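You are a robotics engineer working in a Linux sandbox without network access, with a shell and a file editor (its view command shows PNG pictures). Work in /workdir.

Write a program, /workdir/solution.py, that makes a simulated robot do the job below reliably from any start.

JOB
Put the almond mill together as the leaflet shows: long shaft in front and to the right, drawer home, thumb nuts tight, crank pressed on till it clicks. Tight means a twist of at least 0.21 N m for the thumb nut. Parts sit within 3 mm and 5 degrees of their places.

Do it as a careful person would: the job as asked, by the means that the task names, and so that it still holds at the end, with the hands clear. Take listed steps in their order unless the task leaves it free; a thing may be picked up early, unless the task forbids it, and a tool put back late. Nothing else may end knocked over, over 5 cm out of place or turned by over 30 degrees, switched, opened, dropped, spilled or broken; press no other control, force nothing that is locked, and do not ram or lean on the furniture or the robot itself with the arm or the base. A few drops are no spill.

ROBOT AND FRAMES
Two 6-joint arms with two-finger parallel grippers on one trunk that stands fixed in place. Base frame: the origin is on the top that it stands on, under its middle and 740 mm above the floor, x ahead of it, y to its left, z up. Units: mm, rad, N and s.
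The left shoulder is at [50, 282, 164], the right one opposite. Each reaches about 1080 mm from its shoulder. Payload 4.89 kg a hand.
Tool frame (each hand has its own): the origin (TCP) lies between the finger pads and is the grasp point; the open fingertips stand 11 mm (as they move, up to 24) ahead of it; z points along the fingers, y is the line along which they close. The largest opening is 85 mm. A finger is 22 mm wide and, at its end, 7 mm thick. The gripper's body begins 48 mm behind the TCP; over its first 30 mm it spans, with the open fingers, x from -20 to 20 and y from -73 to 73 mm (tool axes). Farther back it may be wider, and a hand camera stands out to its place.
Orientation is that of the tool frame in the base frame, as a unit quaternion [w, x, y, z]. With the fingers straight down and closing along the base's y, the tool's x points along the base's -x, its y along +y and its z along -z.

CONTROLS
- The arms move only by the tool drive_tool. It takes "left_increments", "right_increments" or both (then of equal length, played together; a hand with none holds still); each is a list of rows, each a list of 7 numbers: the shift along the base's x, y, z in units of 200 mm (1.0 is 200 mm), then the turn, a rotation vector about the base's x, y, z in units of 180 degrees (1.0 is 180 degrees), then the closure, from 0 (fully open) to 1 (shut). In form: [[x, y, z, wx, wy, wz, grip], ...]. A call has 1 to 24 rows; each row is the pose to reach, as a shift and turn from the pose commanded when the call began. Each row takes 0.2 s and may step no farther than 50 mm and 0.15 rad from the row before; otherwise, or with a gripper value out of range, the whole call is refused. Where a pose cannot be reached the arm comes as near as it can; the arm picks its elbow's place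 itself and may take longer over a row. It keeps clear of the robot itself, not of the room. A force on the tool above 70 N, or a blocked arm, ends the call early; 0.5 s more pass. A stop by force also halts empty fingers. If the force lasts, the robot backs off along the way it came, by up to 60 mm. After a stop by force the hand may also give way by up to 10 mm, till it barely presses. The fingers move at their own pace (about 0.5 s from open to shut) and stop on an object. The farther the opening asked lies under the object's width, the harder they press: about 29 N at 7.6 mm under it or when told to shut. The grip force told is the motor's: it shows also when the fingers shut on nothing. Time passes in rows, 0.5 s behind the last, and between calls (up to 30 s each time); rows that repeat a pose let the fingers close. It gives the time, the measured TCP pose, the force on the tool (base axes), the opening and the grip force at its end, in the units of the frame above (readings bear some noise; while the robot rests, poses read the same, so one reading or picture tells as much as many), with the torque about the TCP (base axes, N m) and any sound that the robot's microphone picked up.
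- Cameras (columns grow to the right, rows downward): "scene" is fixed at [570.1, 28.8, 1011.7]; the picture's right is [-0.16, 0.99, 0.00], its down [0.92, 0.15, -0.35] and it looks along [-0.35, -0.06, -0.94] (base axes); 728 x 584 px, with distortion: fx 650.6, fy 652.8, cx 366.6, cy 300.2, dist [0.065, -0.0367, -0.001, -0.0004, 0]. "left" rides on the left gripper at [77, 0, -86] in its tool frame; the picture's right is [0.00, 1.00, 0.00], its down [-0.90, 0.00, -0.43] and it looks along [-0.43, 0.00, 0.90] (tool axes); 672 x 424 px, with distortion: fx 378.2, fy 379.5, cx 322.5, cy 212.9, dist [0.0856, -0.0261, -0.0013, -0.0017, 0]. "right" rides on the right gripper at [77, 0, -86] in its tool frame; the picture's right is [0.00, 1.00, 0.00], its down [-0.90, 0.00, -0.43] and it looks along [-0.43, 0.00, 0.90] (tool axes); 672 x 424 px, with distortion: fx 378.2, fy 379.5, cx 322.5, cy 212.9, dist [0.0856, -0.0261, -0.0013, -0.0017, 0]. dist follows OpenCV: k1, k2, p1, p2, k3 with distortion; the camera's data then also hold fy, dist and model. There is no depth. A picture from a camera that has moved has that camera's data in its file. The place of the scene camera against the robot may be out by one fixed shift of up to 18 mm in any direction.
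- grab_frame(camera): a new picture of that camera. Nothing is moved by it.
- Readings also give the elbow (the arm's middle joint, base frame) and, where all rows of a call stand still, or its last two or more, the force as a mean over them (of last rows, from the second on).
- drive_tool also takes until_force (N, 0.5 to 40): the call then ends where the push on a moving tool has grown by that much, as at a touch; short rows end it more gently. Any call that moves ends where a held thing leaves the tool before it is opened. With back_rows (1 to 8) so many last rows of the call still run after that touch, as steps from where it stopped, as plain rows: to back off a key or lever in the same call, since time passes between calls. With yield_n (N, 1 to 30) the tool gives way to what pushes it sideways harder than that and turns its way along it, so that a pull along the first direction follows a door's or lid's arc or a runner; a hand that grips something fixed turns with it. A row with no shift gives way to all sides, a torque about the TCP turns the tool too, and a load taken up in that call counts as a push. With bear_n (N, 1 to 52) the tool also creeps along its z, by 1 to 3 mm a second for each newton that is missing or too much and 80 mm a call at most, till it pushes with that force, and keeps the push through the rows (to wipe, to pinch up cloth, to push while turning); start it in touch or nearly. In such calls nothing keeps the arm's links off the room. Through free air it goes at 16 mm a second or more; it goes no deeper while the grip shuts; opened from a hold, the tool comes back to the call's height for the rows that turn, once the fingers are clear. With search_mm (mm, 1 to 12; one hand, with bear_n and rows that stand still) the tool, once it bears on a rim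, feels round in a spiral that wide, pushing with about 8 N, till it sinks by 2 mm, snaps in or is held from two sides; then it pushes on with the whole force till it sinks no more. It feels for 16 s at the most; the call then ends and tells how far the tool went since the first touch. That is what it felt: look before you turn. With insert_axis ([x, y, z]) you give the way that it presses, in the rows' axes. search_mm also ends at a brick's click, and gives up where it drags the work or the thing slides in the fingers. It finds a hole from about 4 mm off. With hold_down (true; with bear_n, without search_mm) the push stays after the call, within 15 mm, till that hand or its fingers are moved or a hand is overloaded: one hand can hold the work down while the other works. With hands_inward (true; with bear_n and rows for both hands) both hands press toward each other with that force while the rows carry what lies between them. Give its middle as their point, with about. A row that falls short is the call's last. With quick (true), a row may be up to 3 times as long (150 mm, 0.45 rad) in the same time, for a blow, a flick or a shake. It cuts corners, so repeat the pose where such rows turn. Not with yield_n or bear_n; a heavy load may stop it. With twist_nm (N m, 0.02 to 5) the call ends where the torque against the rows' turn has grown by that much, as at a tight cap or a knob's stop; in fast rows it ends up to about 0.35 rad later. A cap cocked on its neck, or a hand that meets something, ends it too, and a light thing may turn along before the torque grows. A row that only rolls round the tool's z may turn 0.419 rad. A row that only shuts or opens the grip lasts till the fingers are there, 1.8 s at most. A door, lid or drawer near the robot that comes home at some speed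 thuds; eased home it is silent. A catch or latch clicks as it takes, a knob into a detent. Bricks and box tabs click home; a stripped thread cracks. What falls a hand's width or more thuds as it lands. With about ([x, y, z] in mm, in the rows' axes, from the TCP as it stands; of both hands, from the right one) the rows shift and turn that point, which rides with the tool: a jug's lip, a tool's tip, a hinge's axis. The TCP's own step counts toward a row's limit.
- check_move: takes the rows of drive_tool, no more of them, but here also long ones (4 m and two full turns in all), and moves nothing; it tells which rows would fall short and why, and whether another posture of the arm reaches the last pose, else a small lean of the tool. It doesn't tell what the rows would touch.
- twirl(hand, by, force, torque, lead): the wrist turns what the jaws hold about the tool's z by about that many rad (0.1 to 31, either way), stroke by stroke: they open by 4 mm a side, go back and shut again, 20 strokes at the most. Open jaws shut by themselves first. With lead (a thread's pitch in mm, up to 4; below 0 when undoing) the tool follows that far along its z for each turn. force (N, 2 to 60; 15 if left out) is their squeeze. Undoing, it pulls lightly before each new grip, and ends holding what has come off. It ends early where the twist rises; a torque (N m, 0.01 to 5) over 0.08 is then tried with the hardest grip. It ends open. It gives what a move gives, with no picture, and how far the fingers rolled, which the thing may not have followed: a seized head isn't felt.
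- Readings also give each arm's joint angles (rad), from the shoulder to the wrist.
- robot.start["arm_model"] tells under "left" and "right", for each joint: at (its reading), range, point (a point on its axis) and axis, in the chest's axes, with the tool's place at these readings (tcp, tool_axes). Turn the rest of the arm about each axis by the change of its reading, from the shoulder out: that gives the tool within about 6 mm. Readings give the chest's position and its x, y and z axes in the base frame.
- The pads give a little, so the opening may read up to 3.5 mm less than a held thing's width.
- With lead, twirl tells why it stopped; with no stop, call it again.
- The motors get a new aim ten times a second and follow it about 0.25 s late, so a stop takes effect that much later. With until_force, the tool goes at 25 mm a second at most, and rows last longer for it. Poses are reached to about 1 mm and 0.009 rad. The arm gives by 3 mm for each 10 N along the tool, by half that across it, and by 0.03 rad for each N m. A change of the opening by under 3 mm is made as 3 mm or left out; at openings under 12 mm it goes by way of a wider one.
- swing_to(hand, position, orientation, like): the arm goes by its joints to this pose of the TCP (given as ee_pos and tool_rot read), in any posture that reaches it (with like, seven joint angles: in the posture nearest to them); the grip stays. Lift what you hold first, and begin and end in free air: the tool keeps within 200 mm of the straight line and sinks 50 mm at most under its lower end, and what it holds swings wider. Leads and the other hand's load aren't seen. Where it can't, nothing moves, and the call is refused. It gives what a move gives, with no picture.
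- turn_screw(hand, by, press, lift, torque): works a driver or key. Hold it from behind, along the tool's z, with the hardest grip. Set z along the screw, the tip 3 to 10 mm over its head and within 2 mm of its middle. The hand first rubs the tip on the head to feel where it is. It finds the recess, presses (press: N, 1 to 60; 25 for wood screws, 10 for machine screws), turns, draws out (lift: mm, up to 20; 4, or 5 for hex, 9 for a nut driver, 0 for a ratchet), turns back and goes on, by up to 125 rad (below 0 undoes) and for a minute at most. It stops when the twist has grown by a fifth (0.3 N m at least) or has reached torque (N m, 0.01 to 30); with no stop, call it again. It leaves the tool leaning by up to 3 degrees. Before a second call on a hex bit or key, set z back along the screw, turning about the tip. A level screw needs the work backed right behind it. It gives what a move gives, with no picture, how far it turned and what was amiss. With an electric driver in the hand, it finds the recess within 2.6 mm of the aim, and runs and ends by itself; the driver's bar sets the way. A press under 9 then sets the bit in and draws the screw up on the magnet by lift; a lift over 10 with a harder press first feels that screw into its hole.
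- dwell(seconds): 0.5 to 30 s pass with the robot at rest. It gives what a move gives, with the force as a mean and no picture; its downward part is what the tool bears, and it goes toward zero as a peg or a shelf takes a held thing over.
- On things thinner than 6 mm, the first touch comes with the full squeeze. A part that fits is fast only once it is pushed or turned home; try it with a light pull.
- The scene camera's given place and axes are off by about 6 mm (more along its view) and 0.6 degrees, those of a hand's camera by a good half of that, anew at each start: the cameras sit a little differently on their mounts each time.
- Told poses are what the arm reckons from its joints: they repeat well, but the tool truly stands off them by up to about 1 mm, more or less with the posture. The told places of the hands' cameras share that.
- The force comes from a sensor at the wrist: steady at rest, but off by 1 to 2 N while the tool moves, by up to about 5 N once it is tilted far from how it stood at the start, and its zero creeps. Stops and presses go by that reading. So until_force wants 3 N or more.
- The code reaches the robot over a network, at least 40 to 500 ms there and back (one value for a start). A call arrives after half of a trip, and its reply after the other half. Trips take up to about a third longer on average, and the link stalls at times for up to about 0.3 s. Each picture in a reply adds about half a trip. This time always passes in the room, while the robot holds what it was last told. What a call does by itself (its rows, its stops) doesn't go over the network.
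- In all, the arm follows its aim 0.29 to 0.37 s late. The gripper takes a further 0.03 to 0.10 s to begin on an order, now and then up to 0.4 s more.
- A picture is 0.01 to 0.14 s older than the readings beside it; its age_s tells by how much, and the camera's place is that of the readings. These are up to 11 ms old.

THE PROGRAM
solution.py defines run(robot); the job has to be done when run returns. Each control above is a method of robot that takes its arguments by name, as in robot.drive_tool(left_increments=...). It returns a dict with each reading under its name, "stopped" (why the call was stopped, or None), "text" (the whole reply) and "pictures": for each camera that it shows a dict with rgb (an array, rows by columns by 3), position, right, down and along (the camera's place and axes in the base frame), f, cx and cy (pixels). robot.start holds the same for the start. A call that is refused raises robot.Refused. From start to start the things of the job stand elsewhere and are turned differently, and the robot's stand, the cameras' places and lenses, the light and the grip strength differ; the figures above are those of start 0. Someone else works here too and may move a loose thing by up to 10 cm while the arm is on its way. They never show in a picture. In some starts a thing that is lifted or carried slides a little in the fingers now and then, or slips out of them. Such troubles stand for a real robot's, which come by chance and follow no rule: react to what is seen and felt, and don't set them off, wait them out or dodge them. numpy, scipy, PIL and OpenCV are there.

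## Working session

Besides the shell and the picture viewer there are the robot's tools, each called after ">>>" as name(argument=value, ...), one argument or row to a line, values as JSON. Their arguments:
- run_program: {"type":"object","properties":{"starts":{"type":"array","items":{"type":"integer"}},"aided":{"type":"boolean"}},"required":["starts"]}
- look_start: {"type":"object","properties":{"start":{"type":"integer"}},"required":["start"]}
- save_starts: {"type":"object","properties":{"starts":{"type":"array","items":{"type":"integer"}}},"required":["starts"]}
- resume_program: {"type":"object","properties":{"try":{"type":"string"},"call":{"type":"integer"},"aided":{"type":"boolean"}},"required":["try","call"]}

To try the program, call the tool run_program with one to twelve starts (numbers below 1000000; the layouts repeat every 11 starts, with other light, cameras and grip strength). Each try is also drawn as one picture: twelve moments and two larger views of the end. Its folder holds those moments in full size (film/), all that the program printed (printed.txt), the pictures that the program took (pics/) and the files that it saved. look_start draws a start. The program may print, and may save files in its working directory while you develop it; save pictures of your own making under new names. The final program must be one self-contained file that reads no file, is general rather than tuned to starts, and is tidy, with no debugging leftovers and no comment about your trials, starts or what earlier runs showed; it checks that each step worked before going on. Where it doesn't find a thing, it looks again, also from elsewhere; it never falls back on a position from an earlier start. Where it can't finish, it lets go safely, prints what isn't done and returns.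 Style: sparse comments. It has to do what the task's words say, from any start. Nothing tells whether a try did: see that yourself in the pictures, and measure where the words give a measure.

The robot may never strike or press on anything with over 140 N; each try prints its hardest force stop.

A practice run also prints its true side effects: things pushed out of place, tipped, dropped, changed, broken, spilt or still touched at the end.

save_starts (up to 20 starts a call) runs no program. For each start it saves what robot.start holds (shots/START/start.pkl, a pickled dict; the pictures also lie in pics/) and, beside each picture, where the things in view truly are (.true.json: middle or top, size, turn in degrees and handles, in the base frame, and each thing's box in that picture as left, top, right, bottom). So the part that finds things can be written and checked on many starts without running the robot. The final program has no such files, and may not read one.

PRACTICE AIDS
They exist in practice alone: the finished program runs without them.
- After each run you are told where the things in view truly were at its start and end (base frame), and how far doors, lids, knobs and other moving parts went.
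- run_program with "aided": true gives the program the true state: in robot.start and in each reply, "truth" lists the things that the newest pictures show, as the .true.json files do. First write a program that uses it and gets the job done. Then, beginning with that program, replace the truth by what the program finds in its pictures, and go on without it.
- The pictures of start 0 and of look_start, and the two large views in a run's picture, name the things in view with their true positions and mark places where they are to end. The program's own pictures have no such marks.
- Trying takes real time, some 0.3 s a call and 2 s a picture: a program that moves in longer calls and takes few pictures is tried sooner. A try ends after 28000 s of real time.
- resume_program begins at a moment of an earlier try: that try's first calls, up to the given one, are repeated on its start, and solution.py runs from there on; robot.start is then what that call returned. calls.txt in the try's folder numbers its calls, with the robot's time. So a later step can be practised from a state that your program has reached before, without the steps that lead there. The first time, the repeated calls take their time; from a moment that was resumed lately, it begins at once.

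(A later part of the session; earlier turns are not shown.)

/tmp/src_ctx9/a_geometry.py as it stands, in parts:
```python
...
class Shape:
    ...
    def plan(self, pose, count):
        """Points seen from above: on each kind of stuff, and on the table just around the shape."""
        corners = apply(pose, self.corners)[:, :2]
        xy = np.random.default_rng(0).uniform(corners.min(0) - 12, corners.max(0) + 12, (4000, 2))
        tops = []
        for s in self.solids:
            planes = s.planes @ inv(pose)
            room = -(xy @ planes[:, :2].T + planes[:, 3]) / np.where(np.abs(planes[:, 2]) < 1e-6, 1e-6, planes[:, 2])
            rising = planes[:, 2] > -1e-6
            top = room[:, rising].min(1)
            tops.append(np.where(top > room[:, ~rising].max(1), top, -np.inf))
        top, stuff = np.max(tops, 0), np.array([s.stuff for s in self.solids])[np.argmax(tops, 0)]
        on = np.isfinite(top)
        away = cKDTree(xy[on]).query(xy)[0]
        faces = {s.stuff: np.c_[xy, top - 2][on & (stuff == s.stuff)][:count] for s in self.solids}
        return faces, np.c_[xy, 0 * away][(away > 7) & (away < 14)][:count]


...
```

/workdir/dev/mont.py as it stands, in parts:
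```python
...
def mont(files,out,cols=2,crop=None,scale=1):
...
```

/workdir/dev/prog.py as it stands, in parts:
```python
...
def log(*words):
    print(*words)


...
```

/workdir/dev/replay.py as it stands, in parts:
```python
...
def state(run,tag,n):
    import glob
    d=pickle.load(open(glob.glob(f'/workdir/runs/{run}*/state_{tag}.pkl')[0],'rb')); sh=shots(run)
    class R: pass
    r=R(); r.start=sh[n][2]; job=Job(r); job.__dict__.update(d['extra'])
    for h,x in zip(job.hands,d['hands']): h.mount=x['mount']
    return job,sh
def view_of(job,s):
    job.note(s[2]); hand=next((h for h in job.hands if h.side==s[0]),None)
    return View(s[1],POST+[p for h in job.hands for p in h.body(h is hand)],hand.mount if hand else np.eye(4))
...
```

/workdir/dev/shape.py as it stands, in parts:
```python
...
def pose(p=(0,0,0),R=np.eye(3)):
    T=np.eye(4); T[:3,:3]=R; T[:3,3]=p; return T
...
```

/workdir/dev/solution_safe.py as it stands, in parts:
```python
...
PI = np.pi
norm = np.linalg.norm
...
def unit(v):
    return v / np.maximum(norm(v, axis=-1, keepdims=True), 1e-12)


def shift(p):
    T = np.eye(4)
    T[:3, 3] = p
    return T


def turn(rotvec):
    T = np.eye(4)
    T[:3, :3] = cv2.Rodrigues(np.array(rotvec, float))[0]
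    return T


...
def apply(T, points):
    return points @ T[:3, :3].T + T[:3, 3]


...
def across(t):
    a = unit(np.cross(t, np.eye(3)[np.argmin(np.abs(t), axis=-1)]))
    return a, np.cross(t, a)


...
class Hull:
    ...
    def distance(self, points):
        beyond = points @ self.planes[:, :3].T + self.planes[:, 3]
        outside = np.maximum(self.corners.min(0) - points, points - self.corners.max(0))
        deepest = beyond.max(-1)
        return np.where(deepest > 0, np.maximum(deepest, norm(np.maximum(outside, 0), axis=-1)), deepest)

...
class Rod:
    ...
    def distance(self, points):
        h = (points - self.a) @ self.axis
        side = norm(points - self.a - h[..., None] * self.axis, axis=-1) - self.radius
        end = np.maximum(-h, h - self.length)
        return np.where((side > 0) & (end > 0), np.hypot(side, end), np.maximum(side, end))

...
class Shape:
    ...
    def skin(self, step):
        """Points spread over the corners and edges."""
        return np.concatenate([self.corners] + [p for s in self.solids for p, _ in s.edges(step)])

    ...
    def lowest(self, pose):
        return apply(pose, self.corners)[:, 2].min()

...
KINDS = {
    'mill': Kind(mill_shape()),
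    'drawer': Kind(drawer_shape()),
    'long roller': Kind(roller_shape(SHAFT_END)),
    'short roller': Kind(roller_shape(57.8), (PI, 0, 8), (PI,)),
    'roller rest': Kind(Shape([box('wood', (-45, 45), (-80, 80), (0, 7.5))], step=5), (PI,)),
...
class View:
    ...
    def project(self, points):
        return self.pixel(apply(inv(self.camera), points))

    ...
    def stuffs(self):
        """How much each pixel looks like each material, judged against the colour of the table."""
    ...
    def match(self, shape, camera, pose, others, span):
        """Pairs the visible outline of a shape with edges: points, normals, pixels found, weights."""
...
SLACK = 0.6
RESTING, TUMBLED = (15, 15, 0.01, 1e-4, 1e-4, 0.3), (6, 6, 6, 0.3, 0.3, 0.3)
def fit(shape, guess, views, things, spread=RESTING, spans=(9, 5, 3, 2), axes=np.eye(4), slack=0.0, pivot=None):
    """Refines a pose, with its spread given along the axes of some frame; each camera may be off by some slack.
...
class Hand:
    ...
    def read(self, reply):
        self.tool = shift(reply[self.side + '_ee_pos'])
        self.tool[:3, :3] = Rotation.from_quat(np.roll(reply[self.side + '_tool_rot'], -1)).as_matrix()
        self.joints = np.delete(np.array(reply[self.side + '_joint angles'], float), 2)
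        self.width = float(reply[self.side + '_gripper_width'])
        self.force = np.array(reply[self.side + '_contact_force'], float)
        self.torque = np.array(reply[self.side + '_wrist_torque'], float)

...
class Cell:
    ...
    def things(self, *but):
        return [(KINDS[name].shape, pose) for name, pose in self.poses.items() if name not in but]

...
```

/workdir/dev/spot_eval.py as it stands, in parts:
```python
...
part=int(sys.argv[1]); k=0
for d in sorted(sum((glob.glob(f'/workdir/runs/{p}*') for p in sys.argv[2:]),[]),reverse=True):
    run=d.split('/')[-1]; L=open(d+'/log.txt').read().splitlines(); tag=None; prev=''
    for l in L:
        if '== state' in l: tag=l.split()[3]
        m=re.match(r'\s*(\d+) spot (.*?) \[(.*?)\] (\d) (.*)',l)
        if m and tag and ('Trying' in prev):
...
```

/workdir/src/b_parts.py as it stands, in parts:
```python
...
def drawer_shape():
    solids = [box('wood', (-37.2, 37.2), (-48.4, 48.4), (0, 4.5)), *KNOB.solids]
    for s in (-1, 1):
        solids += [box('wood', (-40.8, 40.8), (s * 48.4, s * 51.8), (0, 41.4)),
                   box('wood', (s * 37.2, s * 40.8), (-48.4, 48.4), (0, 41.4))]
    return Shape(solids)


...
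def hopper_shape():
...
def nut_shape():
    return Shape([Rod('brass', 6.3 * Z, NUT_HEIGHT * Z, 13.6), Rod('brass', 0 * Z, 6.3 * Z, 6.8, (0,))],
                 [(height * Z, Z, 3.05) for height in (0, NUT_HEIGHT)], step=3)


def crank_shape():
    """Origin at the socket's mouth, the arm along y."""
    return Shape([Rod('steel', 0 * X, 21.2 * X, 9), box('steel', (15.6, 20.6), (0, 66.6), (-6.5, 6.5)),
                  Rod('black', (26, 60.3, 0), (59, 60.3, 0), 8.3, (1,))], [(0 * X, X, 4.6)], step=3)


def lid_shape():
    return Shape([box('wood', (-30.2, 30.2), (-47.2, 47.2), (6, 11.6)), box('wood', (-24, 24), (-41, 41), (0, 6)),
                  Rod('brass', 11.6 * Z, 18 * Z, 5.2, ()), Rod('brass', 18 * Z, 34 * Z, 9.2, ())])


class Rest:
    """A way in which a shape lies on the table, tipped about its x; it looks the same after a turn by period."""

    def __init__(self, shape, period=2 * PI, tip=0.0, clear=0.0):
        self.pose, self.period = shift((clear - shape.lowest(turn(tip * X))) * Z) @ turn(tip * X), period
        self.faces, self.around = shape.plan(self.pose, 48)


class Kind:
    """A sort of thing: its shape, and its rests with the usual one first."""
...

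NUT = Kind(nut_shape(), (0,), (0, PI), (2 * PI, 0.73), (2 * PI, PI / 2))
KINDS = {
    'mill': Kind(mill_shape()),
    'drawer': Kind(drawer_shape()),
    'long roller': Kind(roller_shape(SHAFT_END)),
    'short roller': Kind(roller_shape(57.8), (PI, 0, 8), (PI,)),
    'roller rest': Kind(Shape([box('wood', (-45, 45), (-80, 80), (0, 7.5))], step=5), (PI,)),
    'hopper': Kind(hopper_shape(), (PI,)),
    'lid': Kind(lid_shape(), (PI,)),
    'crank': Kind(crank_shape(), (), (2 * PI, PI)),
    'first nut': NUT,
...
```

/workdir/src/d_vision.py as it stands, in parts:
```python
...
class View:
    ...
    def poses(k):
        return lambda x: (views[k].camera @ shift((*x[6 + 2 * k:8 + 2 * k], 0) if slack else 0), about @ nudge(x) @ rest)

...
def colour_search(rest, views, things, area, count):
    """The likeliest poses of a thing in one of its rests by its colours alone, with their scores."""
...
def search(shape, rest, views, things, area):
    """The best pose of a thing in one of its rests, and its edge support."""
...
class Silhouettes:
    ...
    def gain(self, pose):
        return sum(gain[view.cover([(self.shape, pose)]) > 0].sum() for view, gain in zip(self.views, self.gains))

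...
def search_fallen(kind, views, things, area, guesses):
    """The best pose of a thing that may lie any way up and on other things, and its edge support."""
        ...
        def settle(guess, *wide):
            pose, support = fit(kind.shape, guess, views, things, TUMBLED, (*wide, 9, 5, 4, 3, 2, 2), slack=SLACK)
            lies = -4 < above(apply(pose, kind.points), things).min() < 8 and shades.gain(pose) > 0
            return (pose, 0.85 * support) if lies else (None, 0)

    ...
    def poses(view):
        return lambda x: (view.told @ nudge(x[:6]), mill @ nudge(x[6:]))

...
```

>>> resume_program(
  try="059_start107",
  call=121,
)

```text
start 107: the program ran to its end; ended at 413 s after 51 calls; force stops 0; side effects: none; picture: runs/060_start107/film.png
truly, at the start (base frame, mm): flour drawer middle [110.0, 135.0, 21.0], turned -79.0 degrees; short shaft roller middle [332.0, -192.0, 30.0], turned -2.0 degrees; long shaft roller middle [247.0, -210.0, 30.0], turned 13.0 degrees; mill hopper middle [274.0, 242.0, 28.0], turned 84.0 degrees; hopper lid middle [100.0, 297.0, 17.0], turned 31.0 degrees; thumb nut middle [147.0, -224.0, 9.0], turned -22.0 degrees; thumb nut middle [103.0, -103.0, 9.0], turned 102.0 degrees; mill crank middle [140.0, -305.0, 9.0], turned -26.0 degrees; leaflet middle [515.0, 70.0, 133.0], turned -91.0 degrees; roller rest middle [290.0, -189.0, 7.0], turned -93.0 degrees
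truly, at the end (base frame, mm): flour drawer middle [205.0, 10.0, 29.0], turned -90.0 degrees; short shaft roller middle [237.0, 10.0, 98.0], turned -1.0 degrees; long shaft roller middle [192.0, -14.0, 98.0], turned 1.0 degrees; mill hopper middle [240.0, 238.0, 38.0], turned 45.0 degrees; hopper lid middle [100.0, 297.0, 17.0], turned 31.0 degrees; thumb nut middle [147.0, -224.0, 9.0], turned -22.0 degrees; thumb nut middle [103.0, -103.0, 9.0], turned 102.0 degrees; mill crank middle [140.0, -305.0, 9.0], turned -26.0 degrees; leaflet middle [515.0, 70.0, 133.0], turned -91.0 degrees; roller rest middle [290.0, -189.0, 7.0], turned -93.0 degrees; gun barrel middle [280.0, -580.0, 45.0], turned -90.0 degrees; round nozzle middle [175.0, -524.0, 22.0], turned -90.0 degrees; nozzle block middle [175.0, -560.0, 11.0], turned -90.0 degrees
 133 mill [214.14  11.86   0.  ] 0.5228605356149248
 142 mount left [-1.92  1.75  4.5 ] mill [214.07  11.05   0.01]
 150 mount right [-0.26 -2.53  3.09] mill [213.97  10.36   0.  ]
 150 search drawer (array([ 316.59, -186.66,    0.  ]), -93) 0.28
 150 search short roller (array([253.37, 240.92,  30.  ]), 148) 0.18
 150 search long roller (array([253.37, 240.92,  30.  ]), 148) 0.18
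 150 search hopper (array([ -30.85, -124.34,    0.  ]), 0) 0.15
 150 search lid (array([ 97.49, 298.26,  -0.  ]), 31) 0.78
 150 search roller rest (array([ 288.51, -188.87,    0.  ]), 87) 0.96
 150 search crank (array([ 124.43, -264.25,    9.  ]), -116) 0.92
 150 search first nut (array([ 100.43, -101.84,   -0.  ]), 0) 0.73
 150 search second nut (array([ 145.46, -223.62,   -0.  ]), 0) 0.76
 151 == state pre call 151 t 353.9
 160 spot hopper [255. 215.  28.] 3 (array([228.65, 251.79,  27.9 ]), 0, -0.0) 0.14
 166 spot hopper [235. 235.  28.] 3 (array([217.39, 229.02,  27.9 ]), 0, -0.0) 0.12
 172 spot hopper [215. 255.  28.] 3 (array([229.33, 229.08,  27.9 ]), 0, -0.0) 0.12
```

```bash
cd /workdir && cp dev/solution_safe.py solution.py; cat dev/shots.py; cat dev/plan_fall.py; cat dev/driver_inject.py
```

```text
import sys; sys.path.insert(0,'/workdir/dev')
from harness import *
from PIL import Image, ImageDraw
from mont import mont
def shots(run): return {s[3]:s for s in pickle.load(open(__import__('glob').glob(f'/workdir/runs/{run}*/log.pkl')[0],'rb'))}
def lab(s):
    im=Image.fromarray(s[1]['rgb']); ImageDraw.Draw(im).text((3,3),f'{s[3]} {s[0]}',fill=(255,255,0)); return im
if __name__=='__main__':
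    ims=[]
    for a in sys.argv[2:]:
        run,ks=a.split(':'); sh=shots(run); ims+=[lab(sh[min(sh,key=lambda n:abs(n-int(k)))]) for k in ks.split(',')]
    mont(ims,'/tmp/a.png',**eval(sys.argv[1]))
import sys; sys.path.insert(0,'/workdir/dev')
from plan_rand import *
from scipy.optimize import minimize
prog.log=lambda *a: None
def topple(shape,R):
    """nearest stable rest of a rotated shape"""
    P=shape.skin(4); com=P.mean(0); P=P-com; d=R[:3,:3].T@-Z
    for step in (.03,.01,.003):
        for _ in range(200):
            a=unit(np.cross(d,[.3,.5,.81])); b=np.cross(d,a); ang=np.arange(24)*PI/12
            D=unit(d+step*(np.cos(ang)[:,None]*a+np.sin(ang)[:,None]*b)); h=(P@D.T).max(0)
            if h.min()>=(P@d).max()-1e-4: break
            d=D[h.argmin()]
    v=R[:3,:3]@d; ax=np.cross(v,-Z); T=turn(unit(ax)*np.arctan2(norm(ax),-v[2]))@R if norm(ax)>1e-9 else R
    T=T.copy(); T[:3,3]=0
    return shift(-np.r_[apply(T,shape.middle)[:2],shape.lowest(T)])@T
def solve(name,W):
    o=''
    for k in range(5):
        pl=Planner(name,W,hands,[]); m=pl.plan(W[name]); m.pose=W[name]
        if not m.crew:
            runs=list(pl.drags(W[name])); rated=[(min(c.space.room(backed(r[0])+r,carried(0)),5),r) for c in pl.crews[:8] for r in runs]
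            room,r=max(rated,key=lambda x:x[0],default=(-1,None))
            if room<0: return False,o+f'NONE {len(runs)} {room:.1f}'
            off=(r[1]-r[0])[:3,3]; o+=f'drag {off[:2].round()} r{room:.1f} t{np.degrees(lean(r[0])):.0f} | '; W[name]=shift(off)@W[name]; continue
        o+=desc(m)+f' w{m.grasp.width:.0f} | '
        if m.seat is not None: return True,o
        W[name]=shift(apply(m.spot,KINDS[name].shape.middle)*(1,1,0))@topple(KINDS[name].shape,m.spot)
    return False,o+'LOOP'
def fallen(W,name,rng):
    kind=KINDS[name]; others=[(KINDS[n].shape,p) for n,p in W.items() if n!=name]+POST+[(arm_shape(s,np.array([0,0,1.5,1.5,1.5,0])),np.eye(4)) for s in INWARD]
    nut='nut' in name
    R=turn(rng.normal(size=3)*3) if rng.random()<(.8 if nut else .35) else turn(rotvec(W[name]))
    rest=turn(rng.uniform(-PI,PI)*Z)@topple(kind.shape,R); P=kind.shape.skin(6)
    def gapof(pose): Q=apply(pose,P); return min(sh.distance(apply(inv(p),Q)).min() for sh,p in others)
    for _ in range(300):
        at=(W[name][:3,3]+rng.uniform(0,1)*(W['mill'][:3,3]-W[name][:3,3]))*(1,1,0)+rng.normal(0,25,3)*(1,1,0)
        if gapof(shift(at)@rest)>0.5: break
    else: return None
    a=rng.uniform(0,2*PI); d=np.array([np.cos(a),np.sin(a),0])
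    for _ in range(int(rng.exponential(100 if nut or 'roller' in name else 30)/2)):
        if gapof(shift(at+2*d)@rest)<0.3 or at[0]<-30 or abs(at[1])>400 or at[0]>420: break
        at=at+2*d
    return shift(at)@rest,gapof(shift(at)@rest)
if __name__=='__main__':
    names=eval(sys.argv[3]); T0=time.time(); n=0; bad=0
    seeds=eval(sys.argv[1]) 
    for seed in seeds:
        if time.time()-T0>float(sys.argv[2]): break
        rng=np.random.default_rng(seed); s=int(rng.integers(11)); name=names[seed%len(names)]; W,_=stage(s,name); f=fallen(W,name,rng)
        if f is None: continue
        W[name]=pose=f[0]; n+=1; t=time.time(); ok,o=solve(name,W); bad+=not ok
        if not ok or time.time()-t>40 or len(sys.argv)>4: print(seed,'layout',s,name,apply(pose,KINDS[name].shape.middle).round(),'z',pose[:3,2].round(1),'gap %.0f'%f[1],o,'%.0fs'%(time.time()-t),flush=True)
    print('cases',n,'bad',bad,'last',seed)
import sys; sys.path.insert(0,'/workdir/dev')
from harness import full,start_no
SETS=[['drawer','hopper','second nut','lid'],['short roller','first nut','crank','lid'],['long roller','hopper','first nut','crank']]
def run(robot):
    full(robot,SETS[start_no()%3])
```

```bash
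cd /workdir && cat > /tmp/h1.py <<'E'
import sys; sys.path.insert(0,'/workdir/dev')
from replay import *
job,sh=state('060_start107','pre',160)
ks=[i for i in sorted(sh) if i>151]; print(ks)
views=[view_of(job,sh[i]) for i in ks]
kind=KINDS['hopper']; things=job.things('hopper')
tip=PI/2-np.arctan2(15,41.8)
best=None
for s in (1,-1):
  for yaw in (45,135,225,315):
    R=turn(np.radians(yaw)*Z)@turn(s*tip*X); g=shift((240,238,0))@shift(-np.r_[apply(R,kind.shape.middle)[:2],kind.shape.lowest(R)])@R
    p,su=fit(kind.shape,g,views[:3],things,RESTING,(20,14,9,5,3,2),slack=SLACK)
    print(s,yaw,apply(p,kind.shape.middle),round(su,2))
    if best is None or su>best[1]: best=p,su
pickle.dump(best,open('/tmp/h107.pkl','wb'))
ims=[]
for v in views[:3]:
    im=v.rgb.copy(); m=v.match(kind.shape,v.camera,best[0],v.blockers+things,2)
    px=v.project(apply(best[0],m[0]))
    for (u,w),a in zip(px,m[3]): cv2.circle(im,(int(u),int(w)),1,(0,255,0) if a>.3 else (255,0,0),-1)
    ims+=[Image.fromarray(im),Image.fromarray((255*v.stuffs()['steel']).astype(np.uint8)).convert('RGB')]
mont(ims,'/tmp/a.png',cols=2,scale=0.9)
E
OMP_NUM_THREADS=1 python3 /tmp/h1.py
```

```text
[155, 157, 160, 162, 164, 166, 168, 170, 172]
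1 45 [236.96 244.85  37.75] 0.1
1 135 [242.15 240.14  37.75] 0.11
1 225 [238.18 238.83  37.75] 0.68
1 315 [243.66 244.55  37.75] 0.16
-1 45 [238.18 238.82  37.75] 0.68
-1 135 [253.06 236.53  37.75] 0.13
-1 225 [238.97 243.88  37.75] 0.09
-1 315 [241.07 241.44  37.75] 0.11
```

View /tmp/a.png

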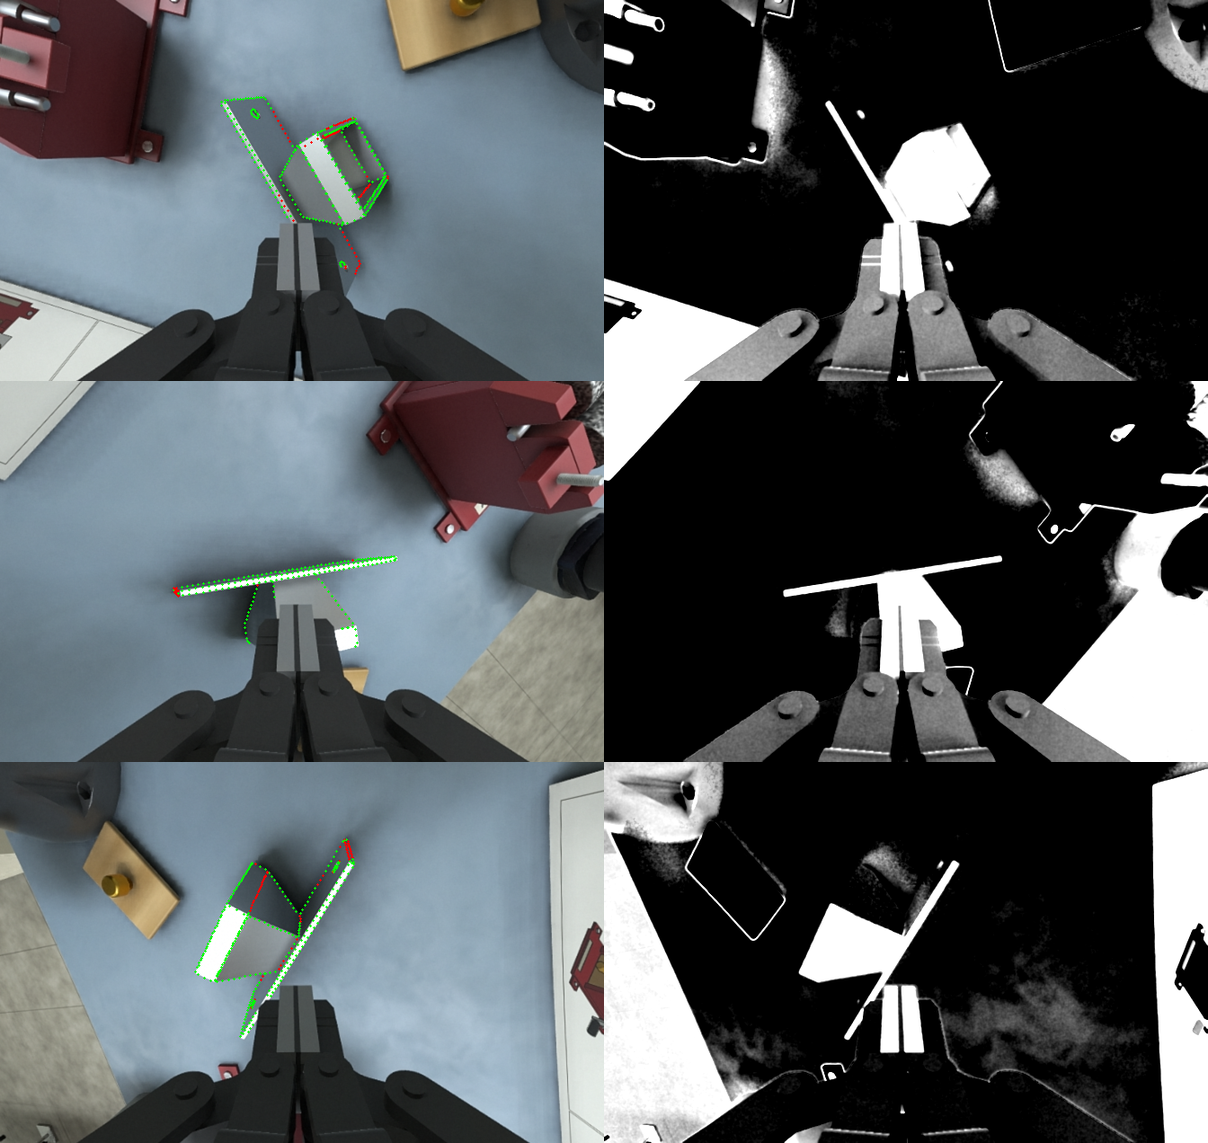

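```bash
cd /workdir && cat > /tmp/rests.py <<'E'
import sys; sys.path.insert(0,'/workdir/dev')
from harness import *
DENS=dict(wood=.7,brass=8.4,steel=7.8,stone=2.6,black=1.2)
def com(shape,name):
    rng=np.random.default_rng(0); P=rng.uniform(shape.low,shape.high,(200000,3)); w=np.zeros(len(P))
    for s in shape.solids:
        d=s.distance(P); inside=d<0
        if name=='hopper' and len(s.corners)==8 and s is shape.solids[1]: inside&=(d>-3)&(P[:,2]<39)&(P[:,2]>6)
        w[inside]=DENS[s.stuff]
    return (P*w[:,None]).sum(0)/w.sum()
for name in ('drawer','hopper','lid','crank','first nut','long roller','short roller'):
    sh=KINDS[name].shape
    for label,c in (('mass',com(sh,name)),('mid',sh.middle)):
        P=sh.skin(3)-c; H=ConvexHull(P); E=H.equations
        rng=np.random.default_rng(1); out={}
        for d in unit(rng.normal(size=(150,3))):
            for step in (.05,.015,.004):
                for _ in range(200):
                    a,b=across(d); ang=np.arange(24)*PI/12
                    D=unit(d+step*(np.cos(ang)[:,None]*a+np.sin(ang)[:,None]*b)); V=P[H.vertices]; h=(V@D.T).max(0)
                    if h.min()>=(V@d).max()-1e-4: break
                    d=D[h.argmin()]
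            if name in('drawer','lid','hopper'): d[0]=abs(d[0])
            if name in('lid','hopper'): d[1]=abs(d[1])
            if 'nut' in name: d=np.array([np.hypot(d[0],d[1]),0,d[2]])
            if 'roller' in name: d=np.array([d[0],0,-np.hypot(d[1],d[2])])
            k=next((k for k in out if norm(np.array(k)-d)<.12),tuple(d.round(3))); out[k]=out.get(k,0)+1
        print(name,label,c.round(1),sorted(((round(n/1.5),k) for k,n in out.items()),reverse=True))
E
OMP_NUM_THREADS=1 timeout 500 python3 /tmp/rests.py
```

```text
drawer mass [  0.  -19.4  16.7] [(50, (0.0, 0.0, -1.0)), (23, (1.0, -0.001, 0.001)), (23, (0.0, -0.001, 1.0)), (3, (0.528, -0.849, -0.001)), (1, (0.0, 1.0, -0.002))]
drawer mid [  0.  -10.1  20.7] [(40, (0.001, 0.0, -1.0)), (27, (1.0, -0.0, -0.001)), (25, (0.0, -0.002, 1.0)), (4, (0.528, -0.849, 0.0)), (3, (0.001, 1.0, -0.001)), (1, (0.001, -1.0, -0.002))]
hopper mass [-0.1  0.  18.8] [(40, (0.0, 0.0, -1.0)), (31, (0.0, 0.941, -0.338)), (17, (0.706, 0.001, 0.708)), (12, (0.001, 0.0, 1.0))]
hopper mid [ 0.   0.  27.9] [(35, (0.0, 0.0, 1.0)), (33, (0.0, 0.0, -1.0)), (32, (0.0, 0.941, -0.338))]
lid mass [-0.  -0.  15.7] [(50, (0.001, 0.0, -1.0)), (29, (0.728, 0.001, 0.685)), (19, (0.0, 0.001, 1.0)), (3, (0.0, 0.507, 0.862))]
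lid mid [ 0.  0. 17.] [(49, (0.001, 0.0, -1.0)), (29, (0.728, 0.001, 0.685)), (21, (0.0, 0.0, 1.0))]
crank mass [16.7 20.   0. ] [(50, (-0.001, 0.012, -1.0)), (27, (0.0, 0.012, 1.0)), (17, (-0.965, 0.261, 0.003)), (3, (0.834, -0.517, 0.191)), (3, (-0.826, 0.219, -0.519)), (1, (0.834, -0.518, -0.188))]
crank mid [29.5 29.8  0. ] [(44, (0.0, 0.012, -1.0)), (24, (0.002, 0.011, 1.0)), (10, (-0.965, 0.261, -0.001)), (5, (0.848, -0.525, -0.066)), (4, (0.834, -0.518, -0.188)), (4, (0.741, -0.455, -0.494)), (3, (0.838, -0.519, 0.169)), (2, (0.78, -0.482, 0.398)), (2, (0.678, -0.416, 0.606)), (1, (0.671, -0.412, -0.617)), (1, (-0.927, 0.24, -0.289)), (1, (-0.937, 0.242, 0.251))]
first nut mass [ 0.  -0.  10.3] [(33, (1.0, 0.0, 0.0)), (30, (0.682, 0.0, -0.731)), (21, (0.0, 0.0, 1.0)), (16, (0.001, 0.0, -1.0))]
first nut mid [0.  0.  8.3] [(31, (0.682, 0.0, -0.731)), (29, (1.0, 0.0, 0.0)), (22, (0.001, 0.0, -1.0)), (18, (0.002, 0.0, 1.0))]
long roller mass [ 5. -0.  0.] [(100, (0.001, 0.0, -1.0))]
long roller mid [22.9  0.   0. ] [(51, (0.001, 0.0, -1.0)), (49, (0.224, 0.0, -0.975))]
short roller mass [-0. -0.  0.] [(99, (-0.0, 0.0, -1.0)), (1, (1.0, 0.0, -0.002))]
short roller mid [0. 0. 0.] [(99, (-0.0, 0.0, -1.0)), (1, (1.0, 0.0, -0.002))]
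```

```bash
cd /workdir && cp -r src /tmp/src_ctx10 && python3 - <<'E'
import sys; sys.path.insert(0,'dev'); from ed import sub
sub('b_parts.py',[
('''    """A way in which a shape lies on the table, tipped about its x; it looks the same after a turn by period."""

    def __init__(self, shape, period=2 * PI, tip=0.0, clear=0.0):
        self.pose, self.period = shift((clear - shape.lowest(turn(tip * X))) * Z) @ turn(tip * X), period
''','''    """A way in which a shape lies on the table, tipped by a rotation vector; it looks the same after a turn by period."""

    def __init__(self, shape, period=2 * PI, tip=0 * X, clear=0.0):
        self.pose, self.period = shift((clear - shape.lowest(turn(tip))) * Z) @ turn(tip), period
'''),
("NUT = Kind(nut_shape(), (0,), (0, PI), (2 * PI, 0.73), (2 * PI, PI / 2))",
 "NUT = Kind(nut_shape(), (0,), (0, PI * X), (2 * PI, 0.73 * X), (2 * PI, PI / 2 * X))"),
("Kind(drawer_shape()),","Kind(drawer_shape(), (), *((2 * PI, PI / 2 * tip) for tip in (Y, -Y, 2 * Y, -X))),"),
("(PI, 0, 8), (PI,))","(PI, 0 * X, 8), (PI,))"),
("Kind(hopper_shape(), (PI,)),","Kind(hopper_shape(), (PI,), (2 * PI, 1.226 * X), (PI, PI * X), (2 * PI, 2.357 * Y)),"),
("Kind(lid_shape(), (PI,)),","Kind(lid_shape(), (PI,), (2 * PI, 2.326 * Y), (2 * PI, 2.61 * X), (PI, PI * X)),"),
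("Kind(crank_shape(), (), (2 * PI, PI)),","Kind(crank_shape(), (), (2 * PI, PI * X), (2 * PI, (-0.41, -1.516, 0))),"),
])
sub('a_geometry.py',[
("""        faces = {s.stuff: np.c_[xy, top - 2][on & (stuff == s.stuff)][:count] for s in self.solids}
""","""        faces = {s.stuff: np.c_[xy, top - 2][shown][:count] for s in self.solids if (shown := on & (stuff == s.stuff)).any()}
""")])
sub('d_vision.py',[("and shades.gain(pose) > 0\n","and (shades.gain(pose) > 0 or support > 0.6)\n")])
E
python3 dev/build.py; cat > /tmp/h2.py <<'E'
import sys,time; sys.path.insert(0,'/workdir/dev')
from replay import *
for n,k in KINDS.items(): print(n,[((r.pose[:3,:3].T@-Z).round(2).tolist(),{s:len(p) for s,p in r.faces.items()}) for r in k.rests])
job,sh=state('060_start107','pre',160)
ks=[i for i in sorted(sh) if i>151]
kind=KINDS['hopper']; things=job.things('hopper')
for j in (0,3,6):
    views=[view_of(job,sh[i]) for i in ks[j:j+3]]; t=time.time()
    area=[(255-162,255+162),(215-162,215+162)]
    for r in kind.rests:
        print([(apply(p,kind.shape.middle).round().tolist(),round(float(s),2)) for p,s in colour_search(r,views,things,area,3)],search(kind.shape,r,views,things,area)[1])
    p,s=search_fallen(kind,views,things,area,[job.poses['hopper']]); print(apply(p,kind.shape.middle),s,time.time()-t)
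E
OMP_NUM_THREADS=1 python3 /tmp/h2.py
```

```text
mill [([0.0, 0.0, -1.0], {'red': 48, 'steel': 34})]
drawer [([0.0, 0.0, -1.0], {'wood': 48, 'brass': 48}), ([1.0, 0.0, -0.0], {'wood': 48, 'brass': 48}), ([-1.0, 0.0, -0.0], {'wood': 48, 'brass': 48}), ([0.0, 0.0, 1.0], {'wood': 48, 'brass': 48}), ([0.0, 1.0, -0.0], {'wood': 48, 'brass': 48})]
long roller [([0.0, 0.0, -1.0], {'stone': 48, 'steel': 48})]
short roller [([0.0, 0.0, -1.0], {'stone': 48, 'steel': 48}), ([0.0, 0.0, -1.0], {'stone': 48, 'steel': 48})]
roller rest [([0.0, 0.0, -1.0], {'wood': 48})]
hopper [([0.0, 0.0, -1.0], {'steel': 48}), ([0.0, -0.94, -0.34], {'steel': 48}), ([0.0, -0.0, 1.0], {'steel': 48}), ([0.71, 0.0, 0.71], {'steel': 48})]
lid [([0.0, 0.0, -1.0], {'wood': 48, 'brass': 48}), ([0.73, 0.0, 0.69], {'wood': 48, 'brass': 7}), ([0.0, -0.51, 0.86], {'wood': 48}), ([0.0, -0.0, 1.0], {'wood': 48})]
crank [([0.0, 0.0, -1.0], {'steel': 48, 'black': 48}), ([0.0, -0.0, 1.0], {'steel': 48, 'black': 48}), ([-0.97, 0.26, -0.0], {'steel': 48, 'black': 48})]
first nut [([0.0, 0.0, -1.0], {'brass': 48}), ([0.0, -0.0, 1.0], {'brass': 48}), ([0.0, -0.67, -0.75], {'brass': 48}), ([0.0, -1.0, -0.0], {'brass': 48})]
second nut [([0.0, 0.0, -1.0], {'brass': 48}), ([0.0, -0.0, 1.0], {'brass': 48}), ([0.0, -0.67, -0.75], {'brass': 48}), ([0.0, -1.0, -0.0], {'brass': 48})]
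leaflet [([0.0, 0.0, -1.0], {'paper': 27})]
[([249.0, 239.0, 28.0], 0.43), ([228.0, 227.0, 28.0], 0.42), ([234.0, 239.0, 28.0], 0.42)] 0.14481282736250278
[([239.0, 237.0, 38.0], 0.53), ([238.0, 242.0, 38.0], 0.41), ([246.0, 244.0, 38.0], 0.41)] 0.6740064720003905
[([237.0, 239.0, 28.0], 0.37), ([240.0, 224.0, 28.0], 0.34), ([225.0, 221.0, 28.0], 0.33)] 0.24285486049328933
[([249.0, 244.0, 40.0], 0.53), ([248.0, 231.0, 40.0], 0.42), ([374.0, 106.0, 40.0], 0.36)] 0.1054832136089204
[238.18 238.83  37.76] 0.6740064720003905 19.213059186935425
[([219.0, 230.0, 28.0], 0.4), ([240.0, 242.0, 28.0], 0.4), ([228.0, 260.0, 28.0], 0.35)] 0.1396608377984222
[([236.0, 240.0, 38.0], 0.55), ([238.0, 245.0, 38.0], 0.4), ([236.0, 243.0, 38.0], 0.39)] 0.7235503482501181
[([240.0, 242.0, 28.0], 0.37), ([231.0, 224.0, 28.0], 0.34), ([240.0, 233.0, 28.0], 0.33)] 0.34801246770765776
[([245.0, 245.0, 40.0], 0.52), ([262.0, 234.0, 40.0], 0.5), ([253.0, 228.0, 40.0], 0.49)] 0.1280409872933095
[238.1  238.93  37.76] 0.7235503482501181 19.336594104766846
[([240.0, 230.0, 28.0], 0.42), ([246.0, 239.0, 28.0], 0.4), ([237.0, 248.0, 28.0], 0.4)] 0.10314209842115284
[([236.0, 234.0, 38.0], 0.63), ([244.0, 241.0, 38.0], 0.43), ([232.0, 229.0, 38.0], 0.43)] 0.7494578189485367
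[([240.0, 242.0, 28.0], 0.35), ([240.0, 236.0, 28.0], 0.34), ([234.0, 203.0, 28.0], 0.33)] 0.12524410017691748
[([235.0, 247.0, 40.0], 0.52), ([245.0, 253.0, 40.0], 0.49), ([261.0, 234.0, 40.0], 0.46)] 0.11956633751079027
[238.17 238.86  37.76] 0.7494578189485367 19.197335720062256
```

```bash
cd /workdir && cat > dev/rest_eval.py <<'E'
import sys; sys.path.insert(0,'/workdir/dev')
from replay import *
import glob,re,time
part=int(sys.argv[1]); k=0
for d in sorted(sum((glob.glob(f'/workdir/runs/{p}*') for p in sys.argv[2:]),[]),reverse=True):
    if not os.path.exists(d+'/log.txt') or not os.path.exists(d+'/log.pkl'): continue
    run=d.split('/')[-1]; L=open(d+'/log.txt').read().splitlines(); tag=None; last=None
    for l in L:
        if '== state' in l: tag=l.split()[3]
        m=re.match(r'\s*(\d+) spot (.*?) \[(.*?)\] (\d) (.*)',l)
        if m and tag and m[2] in('drawer','lid','hopper','crank') and m[5].split()[-1]!='0' and float(m[5].split()[-1])>0.25:
            k+=1
            if k%2==part:
                n,name,target=int(m[1]),m[2],np.array(m[3].split(),float)
                try: job,sh=state(run,tag,n)
                except Exception as e: continue
                views=[view_of(job,sh[i]) for i in [i for i in sorted(sh) if i<=n][-3:]]; kind=KINDS[name]
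                f=[search(kind.shape,r,views,job.things(name),[(c-162,c+162) for c in target[:2]]) for r in kind.rests]
                print(run,n,name,'old',re.sub(r'\s+',' ',m[5]).replace('array',''),'new',[round(float(s),2) for _,s in f],flush=True)
E
ls runs | cut -c1-3 | sort -u | tail -25 | tr '\n' ' '; (OMP_NUM_THREADS=1 timeout 550 python3 dev/rest_eval.py 0 04 05 > /tmp/r0.txt 2>&1 &  OMP_NUM_THREADS=1 timeout 550 python3 dev/rest_eval.py 1 04 05 > /tmp/r1.txt 2>&1; wait); cat /tmp/r0.txt /tmp/r1.txt | sort -k3,3 -s | cut -c1-150
```

```text
036 037 038 039 040 041 042 043 044 045 046 047 048 049 050 051 052 053 054 055 056 057 058 059 060 056_start94 394 crank old (([ 64.89, -244.7 , 9. ]), 0, -0.0) 0.83 new [0.83, 0.21, 0.3]
056_start94 421 crank old (([ 19.09, -194.47, 9. ]), 0, -0.0) 0.87 new [0.87, 0.17, 0.31]
055_start86 438 crank old (([ 40.25, -190.81, 9. ]), 0, -0.0) 0.8 new [0.8, 0.25, 0.37]
055_start83 422 crank old (([ 65.04, -245.3 , 9. ]), 0, -0.0) 0.82 new [0.81, 0.24, 0.31]
053_start75 444 crank old (([ 72.45, -171.37, 9. ]), 0, -0.0) 0.8 new [0.8, 0.24, 0.37]
053_start74 431 crank old (([ 152.45, -177.27, 9. ]), 180, -0.0) 0.82 new [0.26, 0.82, 0.26]
053_start72 398 crank old (([ 64.86, -245.27, 9. ]), 0, -0.0) 0.84 new [0.84, 0.25, 0.33]
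053_start71 400 crank old (([ 19.49, -195.5 , 9. ]), 0, -0.0) 0.88 new [0.88, 0.24, 0.31]
046_start61 476 crank old (([ 65.32, -244.62, 9. ]), 0, -0.0) 0.84 new [0.84, 0.27, 0.36]
046_start61 503 crank old (([ 18.94, -194.23, 9. ]), 0, -0.0) 0.91 new [0.91, 0.23, 0.4]
046_start61 525 crank old (([ 50.1 , -282.44, 9. ]), 0, 0.0) 0.8 new [0.76, 0.41, 0.33]
046_start60 687 crank old (([ 19.62, -195.82, 9. ]), 0, -0.0) 0.86 new [0.86, 0.25, 0.38]
044_start53 389 crank old (([ 20.42, -194.5 , 9. ]), 0, -0.0) 0.89 new [0.89, 0.27, 0.37]
044_start50 533 crank old (([ 65.69, -245.47, 9. ]), 0, -0.0) 0.83 new [0.84, 0.27, 0.39]
044_start50 549 crank old (([ 65.85, -245.54, 9. ]), 0, -0.0) 0.85 new [0.85, 0.26, 0.34]
044_start50 565 crank old (([ 65.78, -245.4 , 9. ]), 0, -0.0) 0.85 new [0.85, 0.28, 0.38]
044_start50 581 crank old (([ 65.87, -245.43, 9. ]), 0, -0.0) 0.83 new [0.84, 0.28, 0.35]
044_start50 597 crank old (([ 65.74, -245.4 , 9. ]), 0, -0.0) 0.84 new [0.84, 0.3, 0.4]
044_start50 613 crank old (([ 65.94, -245.55, 9. ]), 0, -0.0) 0.83 new [0.84, 0.31, 0.36]
056_start97 436 crank old (([ 21.05, -194.32, 9. ]), 0, -0.0) 0.88 new [0.88, 0.38, 0.46]
056_start94 402 crank old (([ 64.96, -244.73, 9. ]), 0, -0.0) 0.85 new [0.85, 0.19, 0.29]
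056_start93 412 crank old (([ 19.62, -193.79, 9. ]), 0, -0.0) 0.85 new [0.85, 0.24, 0.23]
055_start86 431 crank old (([ 40.06, -191.08, 9. ]), 0, -0.0) 0.82 new [0.81, 0.27, 0.34]
055_start85 401 crank old (([ 108.7 , -195.06, 9. ]), 0, -0.0) 0.82 new [0.82, 0.23, 0.3]
055_start83 414 crank old (([ 64.94, -245.28, 9. ]), 0, -0.0) 0.81 new [0.81, 0.27, 0.32]
055_start83 441 crank old (([ 20.67, -194.82, 9. ]), 0, -0.0) 0.86 new [0.86, 0.19, 0.31]
053_start75 429 crank old (([ 16.66, -194.04, 9. ]), 0, -0.0) 0.83 new [0.83, 0.2, 0.33]
053_start72 390 crank old (([ 64.95, -245.27, 9. ]), 0, -0.0) 0.82 new [0.82, 0.22, 0.34]
053_start72 416 crank old (([ 18.95, -195.28, 9. ]), 0, -0.0) 0.86 new [0.86, 0.17, 0.36]
047_start32 460 crank old (([ 92.54, -170.19, 9. ]), 0, -0.0) 0.88 new [0.88, 0.31, 0.32]
047_start25 498 crank old (([295.02, 242.47, 9. ]), 0, 0.0) 0.77 new [0.77, 0.3, 0.35]
046_start64 398 crank old (([ 18.08, -193.52, 9. ]), 0, -0.0) 0.89 new [0.89, 0.25, 0.39]
046_start63 479 crank old (([ 110.48, -195.22, 9. ]), 0, -0.0) 0.85 new [0.85, 0.29, 0.33]
046_start61 484 crank old (([ 65.13, -244.67, 9. ]), 0, -0.0) 0.84 new [0.84, 0.3, 0.34]
046_start61 518 crank old (([ 50.14, -282.87, 9. ]), 0, 0.0) 0.79 new [0.78, 0.37, 0.36]
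046_start61 545 crank old (([ 49.16, -180.59, 9. ]), 0, -0.0) 0.82 new [0.82, 0.36, 0.24]
046_start56 520 crank old (([ 87.57, -220.78, 9. ]), 0, -0.0) 0.89 new [0.88, 0.28, 0.27]
044_start52 404 crank old (([ 111.49, -192.8 , 9. ]), 0, -0.0) 0.86 new [0.86, 0.26, 0.3]
044_start50 541 crank old (([ 65.92, -245.45, 9. ]), 0, -0.0) 0.84 new [0.83, 0.28, 0.36]
044_start50 557 crank old (([ 65.83, -245.39, 9. ]), 0, -0.0) 0.83 new [0.83, 0.28, 0.34]
044_start50 573 crank old (([ 65.86, -245.58, 9. ]), 0, -0.0) 0.84 new [0.83, 0.29, 0.31]
044_start50 589 crank old (([ 65.71, -245.51, 9. ]), 0, -0.0) 0.84 new [0.84, 0.3, 0.39]
044_start50 605 crank old (([ 65.83, -245.53, 9. ]), 0, -0.0) 0.84 new [0.85, 0.28, 0.38]
044_start49 441 crank old (([ 19.62, -196.13, 9. ]), 0, -0.0) 0.85 new [0.85, 0.29, 0.33]
056_start98 53 drawer old (([112.35, 164.62, 20.7 ]), 0, 0.0) 0.71 new [0.71, 0.19, 0.22, 0.66, 0.22]
055_start86 44 drawer old (([ 99.3 , 191.96, 20.7 ]), 0, 0.0) 0.76 new [0.76, 0.16, 0.13, 0.65, 0.0]
055_start83 47 drawer old (([ 32.85, 126.4 , 20.7 ]), 0, -0.0) 0.81 new [0.8, 0.25, 0.23, 0.72, 0.19]
053_start76 56 drawer old (([120.02, 174.91, 28.03]), 10, -0.2) 0.63 new [0.38, 0.17, 0.13, 0.44, 0.14]
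053_start74 48 drawer old (([ 25.03, 168.68, 20.7 ]), 0, 0.0) 0.76 new [0.76, 0.19, 0.16, 0.78, 0.19]
047_start30 47 drawer old (([164.44, 184.68, 20.7 ]), 0, -0.0) 0.73 new [0.73, 0.21, 0.27, 0.69, 0.15]
047_start23 53 drawer old (([139.31, 16.27, 48.92]), 91, 7.5) 0.64 new [0.0, 0.42, 0.41, 0.0, 0.0]
047_start23 68 drawer old (([139.02, 15.61, 50.19]), 90, 9.0) 0.6 new [0.0, 0.0, 0.0, 0.0, 0.0]
047_start23 85 drawer old (([139.2 , 16.03, 49.05]), 89, 7.5) 0.59 new [0.0, 0.49, 0.51, 0.0, 0.18]
047_start23 102 drawer old (([139.2 , 16.15, 50.52]), 90, 9.3) 0.64 new [0.0, 0.64, 0.38, 0.0, 0.21]
047_start23 118 drawer old (([158.58, 11.08, 49.73]), 89, 8.5) 0.61 new [0.0, 0.45, 0.56, 0.0, 0.0]
047_start23 136 drawer old (([138.68, 16.03, 49.86]), 90, 9.0) 0.64 new [0.0, 0.38, 0.35, 0.0, 0.0]
047_start23 152 drawer old (([138.5 , 16. , 49.28]), 90, 8.4) 0.58 new [0.0, 0.0, 0.0, 0.0, 0.0]
047_start23 167 drawer old (([158.52, 11.04, 48.8 ]), 90, 7.9) 0.63 new [0.0, 0.49, 0.22, 0.0, 0.23]
047_start23 183 drawer old (([137.69, 16.29, 49.54]), 90, 8.6) 0.66 new [0.0, 0.0, 0.0, 0.0, 0.0]
047_start23 199 drawer old (([138.64, 16.59, 51.43]), 90, 10.3) 0.62 new [0.0, 0.0, 0.0, 0.0, 0.0]
047_start23 215 drawer old (([137.88, 16.36, 49.89]), 90, 9.1) 0.66 new [0.0, 0.0, 0.0, 0.0, 0.0]
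046_start66 48 drawer old (([ 229.55, -152.13, 20.7 ]), 0, 0.0) 0.73 new [0.72, 0.33, 0.22, 0.7, 0.24]
056_start98 47 drawer old (([112.34, 164.55, 20.7 ]), 0, 0.0) 0.72 new [0.71, 0.15, 0.14, 0.66, 0.0]
053_start76 50 drawer old (([119.27, 174.95, 27.38]), 10, 0.0) 0.67 new [0.44, 0.21, 0.16, 0.54, 0.3]
053_start74 42 drawer old (([ 25.2 , 168.35, 20.7 ]), 0, -0.0) 0.77 new [0.77, 0.21, 0.2, 0.69, 0.0]
047_start33 50 drawer old (([238.59, -95.57, 20.7 ]), 0, -0.0) 0.74 new [0.74, 0.29, 0.27, 0.67, 0.0]
047_start23 46 drawer old (([139.26, 16.05, 51.35]), 90, 10.5) 0.65 new [0.0, 0.0, 0.0, 0.0, 0.0]
047_start23 62 drawer old (([157.98, 11.16, 49.37]), 90, 8.4) 0.6 new [0.0, 0.46, 0.32, 0.0, 0.0]
047_start23 79 drawer old (([138.54, 15.63, 49.02]), 90, 7.9) 0.62 new [0.0, 0.49, 0.42, 0.0, 0.0]
047_start23 96 drawer old (([139.06, 16.26, 48.61]), 90, 7.7) 0.71 new [0.0, 0.38, 0.3, 0.0, 0.33]
047_start23 111 drawer old (([138.92, 16.25, 48.72]), 90, 7.4) 0.65 new [0.0, 0.54, 0.43, 0.0, 0.0]
047_start23 130 drawer old (([139.16, 16.14, 48.57]), 90, 7.6) 0.71 new [0.0, 0.36, 0.35, 0.0, 0.29]
047_start23 145 drawer old (([138.72, 16.12, 49.01]), 90, 8.0) 0.59 new [0.0, 0.33, 0.33, 0.0, 0.2]
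047_start23 160 drawer old (([138.52, 15.57, 50.77]), 89, 9.5) 0.62 new [0.0, 0.0, 0.0, 0.0, 0.0]
047_start23 176 drawer old (([138.83, 16.19, 50.21]), 90, 9.2) 0.61 new [0.0, 0.0, 0.0, 0.0, 0.0]
047_start23 192 drawer old (([138.74, 16.15, 49.98]), 90, 9.1) 0.66 new [0.0, 0.0, 0.0, 0.0, 0.0]
047_start23 208 drawer old (([138.9 , 16.38, 51.35]), 90, 9.9) 0.64 new [0.0, 0.0, 0.0, 0.0, 0.0]
046_start66 42 drawer old (([ 229.33, -152.19, 20.7 ]), 0, 0.0) 0.69 new [0.69, 0.23, 0.24, 0.59, 0.0]
044_start45 48 drawer old (([122.64, 139.63, 20.7 ]), 0, -0.0) 0.8 new [0.8, 0.3, 0.27, 0.74, 0.31]
056_start98 261 hopper old (([531.39, 355.35, 127.24]), 105, 74.6) 0.35 new [0.06, 0.02, 0.06, 0.02]
056_start96 128 hopper old (([269.02, 128.12, 27.9 ]), 0, 0.0) 0.76 new [0.76, 0.19, 0.16, 0.25]
055_start82 123 hopper old (([312.1 , 216.89, 27.9 ]), 0, 0.0) 0.86 new [0.86, 0.15, 0.19, 0.25]
055_start78 138 hopper old (([290.91, 161.01, 27.9 ]), 0, -0.0) 0.75 new [0.75, 0.17, 0.21, 0.22]
047_start33 147 hopper old (([ 33.85, -141.67, 27.9 ]), 0, 0.0) 0.87 new [0.87, 0.19, 0.28, 0.37]
047_start32 158 hopper old (([345.11, 230.96, 27.9 ]), 0, 0.0) 0.89 new [0.89, 0.17, 0.2, 0.22]
047_start25 144 hopper old (([ 21.93, -245.56, 27.9 ]), 0, -0.0) 0.86 new [0.86, 0.13, 0.13, 0.2]
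047_start25 169 hopper old (([ 64.52, -179.05, 27.9 ]), 0, -0.0) 0.88 new [0.88, 0.14, 0.15, 0.21]
046_start63 125 hopper old (([278.96, 235.41, 27.9 ]), 0, 0.0) 0.85 new [0.85, 0.14, 0.26, 0.37]
044_start55 113 hopper old (([ -3.13, -197.34, 27.9 ]), 0, -0.0) 0.87 new [0.87, 0.15, 0.21, 0.25]
056_start98 175 hopper old (([231.9 , 60.38, 105.21]), 91, 23.2) 0.32 new [0.08, 0.13, 0.11, 0.11]
055_start78 132 hopper old (([291. , 161.1 , 28.86]), 0, 0.9) 0.69 new [0.3, 0.13, 0.19, 0.27]
053_start74 140 hopper old (([272.62, 240.31, 27.9 ]), 0, 0.0) 0.88 new [0.88, 0.15, 0.2, 0.28]
047_start32 152 hopper old (([345.12, 231.97, 27.9 ]), 0, -0.0) 0.87 new [0.87, 0.16, 0.12, 0.19]
047_start30 155 hopper old (([276.6 , 161.52, 27.9 ]), 0, -0.0) 0.88 new [0.88, 0.15, 0.21, 0.25]
047_start25 150 hopper old (([ 21.81, -245.87, 27.9 ]), 0, 0.0) 0.87 new [0.87, 0.13, 0.19, 0.31]
044_start54 111 hopper old (([303.45, 167.59, 27.9 ]), 0, 0.0) 0.84 new [0.84, 0.13, 0.21, 0.2]
044_start53 111 hopper old (([271.12, 257.53, 27.9 ]), 0, 0.0) 0.86 new [0.87, 0.13, 0.19, 0.17]
047_start33 553 lid old (([ 263.84, -156.51, 17. ]), 0, 0.0) 0.87 new [0.87, 0.19, 0.24, 0.26]
047_start25 542 lid old (([ 241.64, -166.95, 17. ]), 0, 0.0) 0.85 new [0.84, 0.3, 0.3, 0.41]
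046_start63 517 lid old (([152.97, 219.91, 17. ]), 0, 0.0) 0.84 new [0.84, 0.12, 0.26, 0.28]
046_start56 562 lid old (([298.44, 338.76, 17. ]), 0, -0.0) 0.73 new [0.73, 0.24, 0.17, 0.25]
044_start54 432 lid old (([169.68, 255.33, 17. ]), 0, 0.0) 0.83 new [0.84, 0.16, 0.14, 0.12]
044_start47 551 lid old (([ 317.04, -237.34, 17. ]), 0, 0.0) 0.94 new [0.93, 0.21, 0.23, 0.33]
056_start96 495 lid old (([132.31, 236.77, 17. ]), 0, 0.0) 0.76 new [0.76, 0.18, 0.2, 0.17]
047_start33 535 lid old (([ 250.45, -249. , 17. ]), 0, -0.0) 0.83 new [0.83, 0.28, 0.21, 0.2]
046_start63 523 lid old (([153.53, 219.69, 17. ]), 0, 0.0) 0.89 new [0.88, 0.16, 0.28, 0.33]
046_start56 569 lid old (([298.27, 338.8 , 17. ]), 0, -0.0) 0.78 new [0.78, 0.17, 0.25, 0.26]
```

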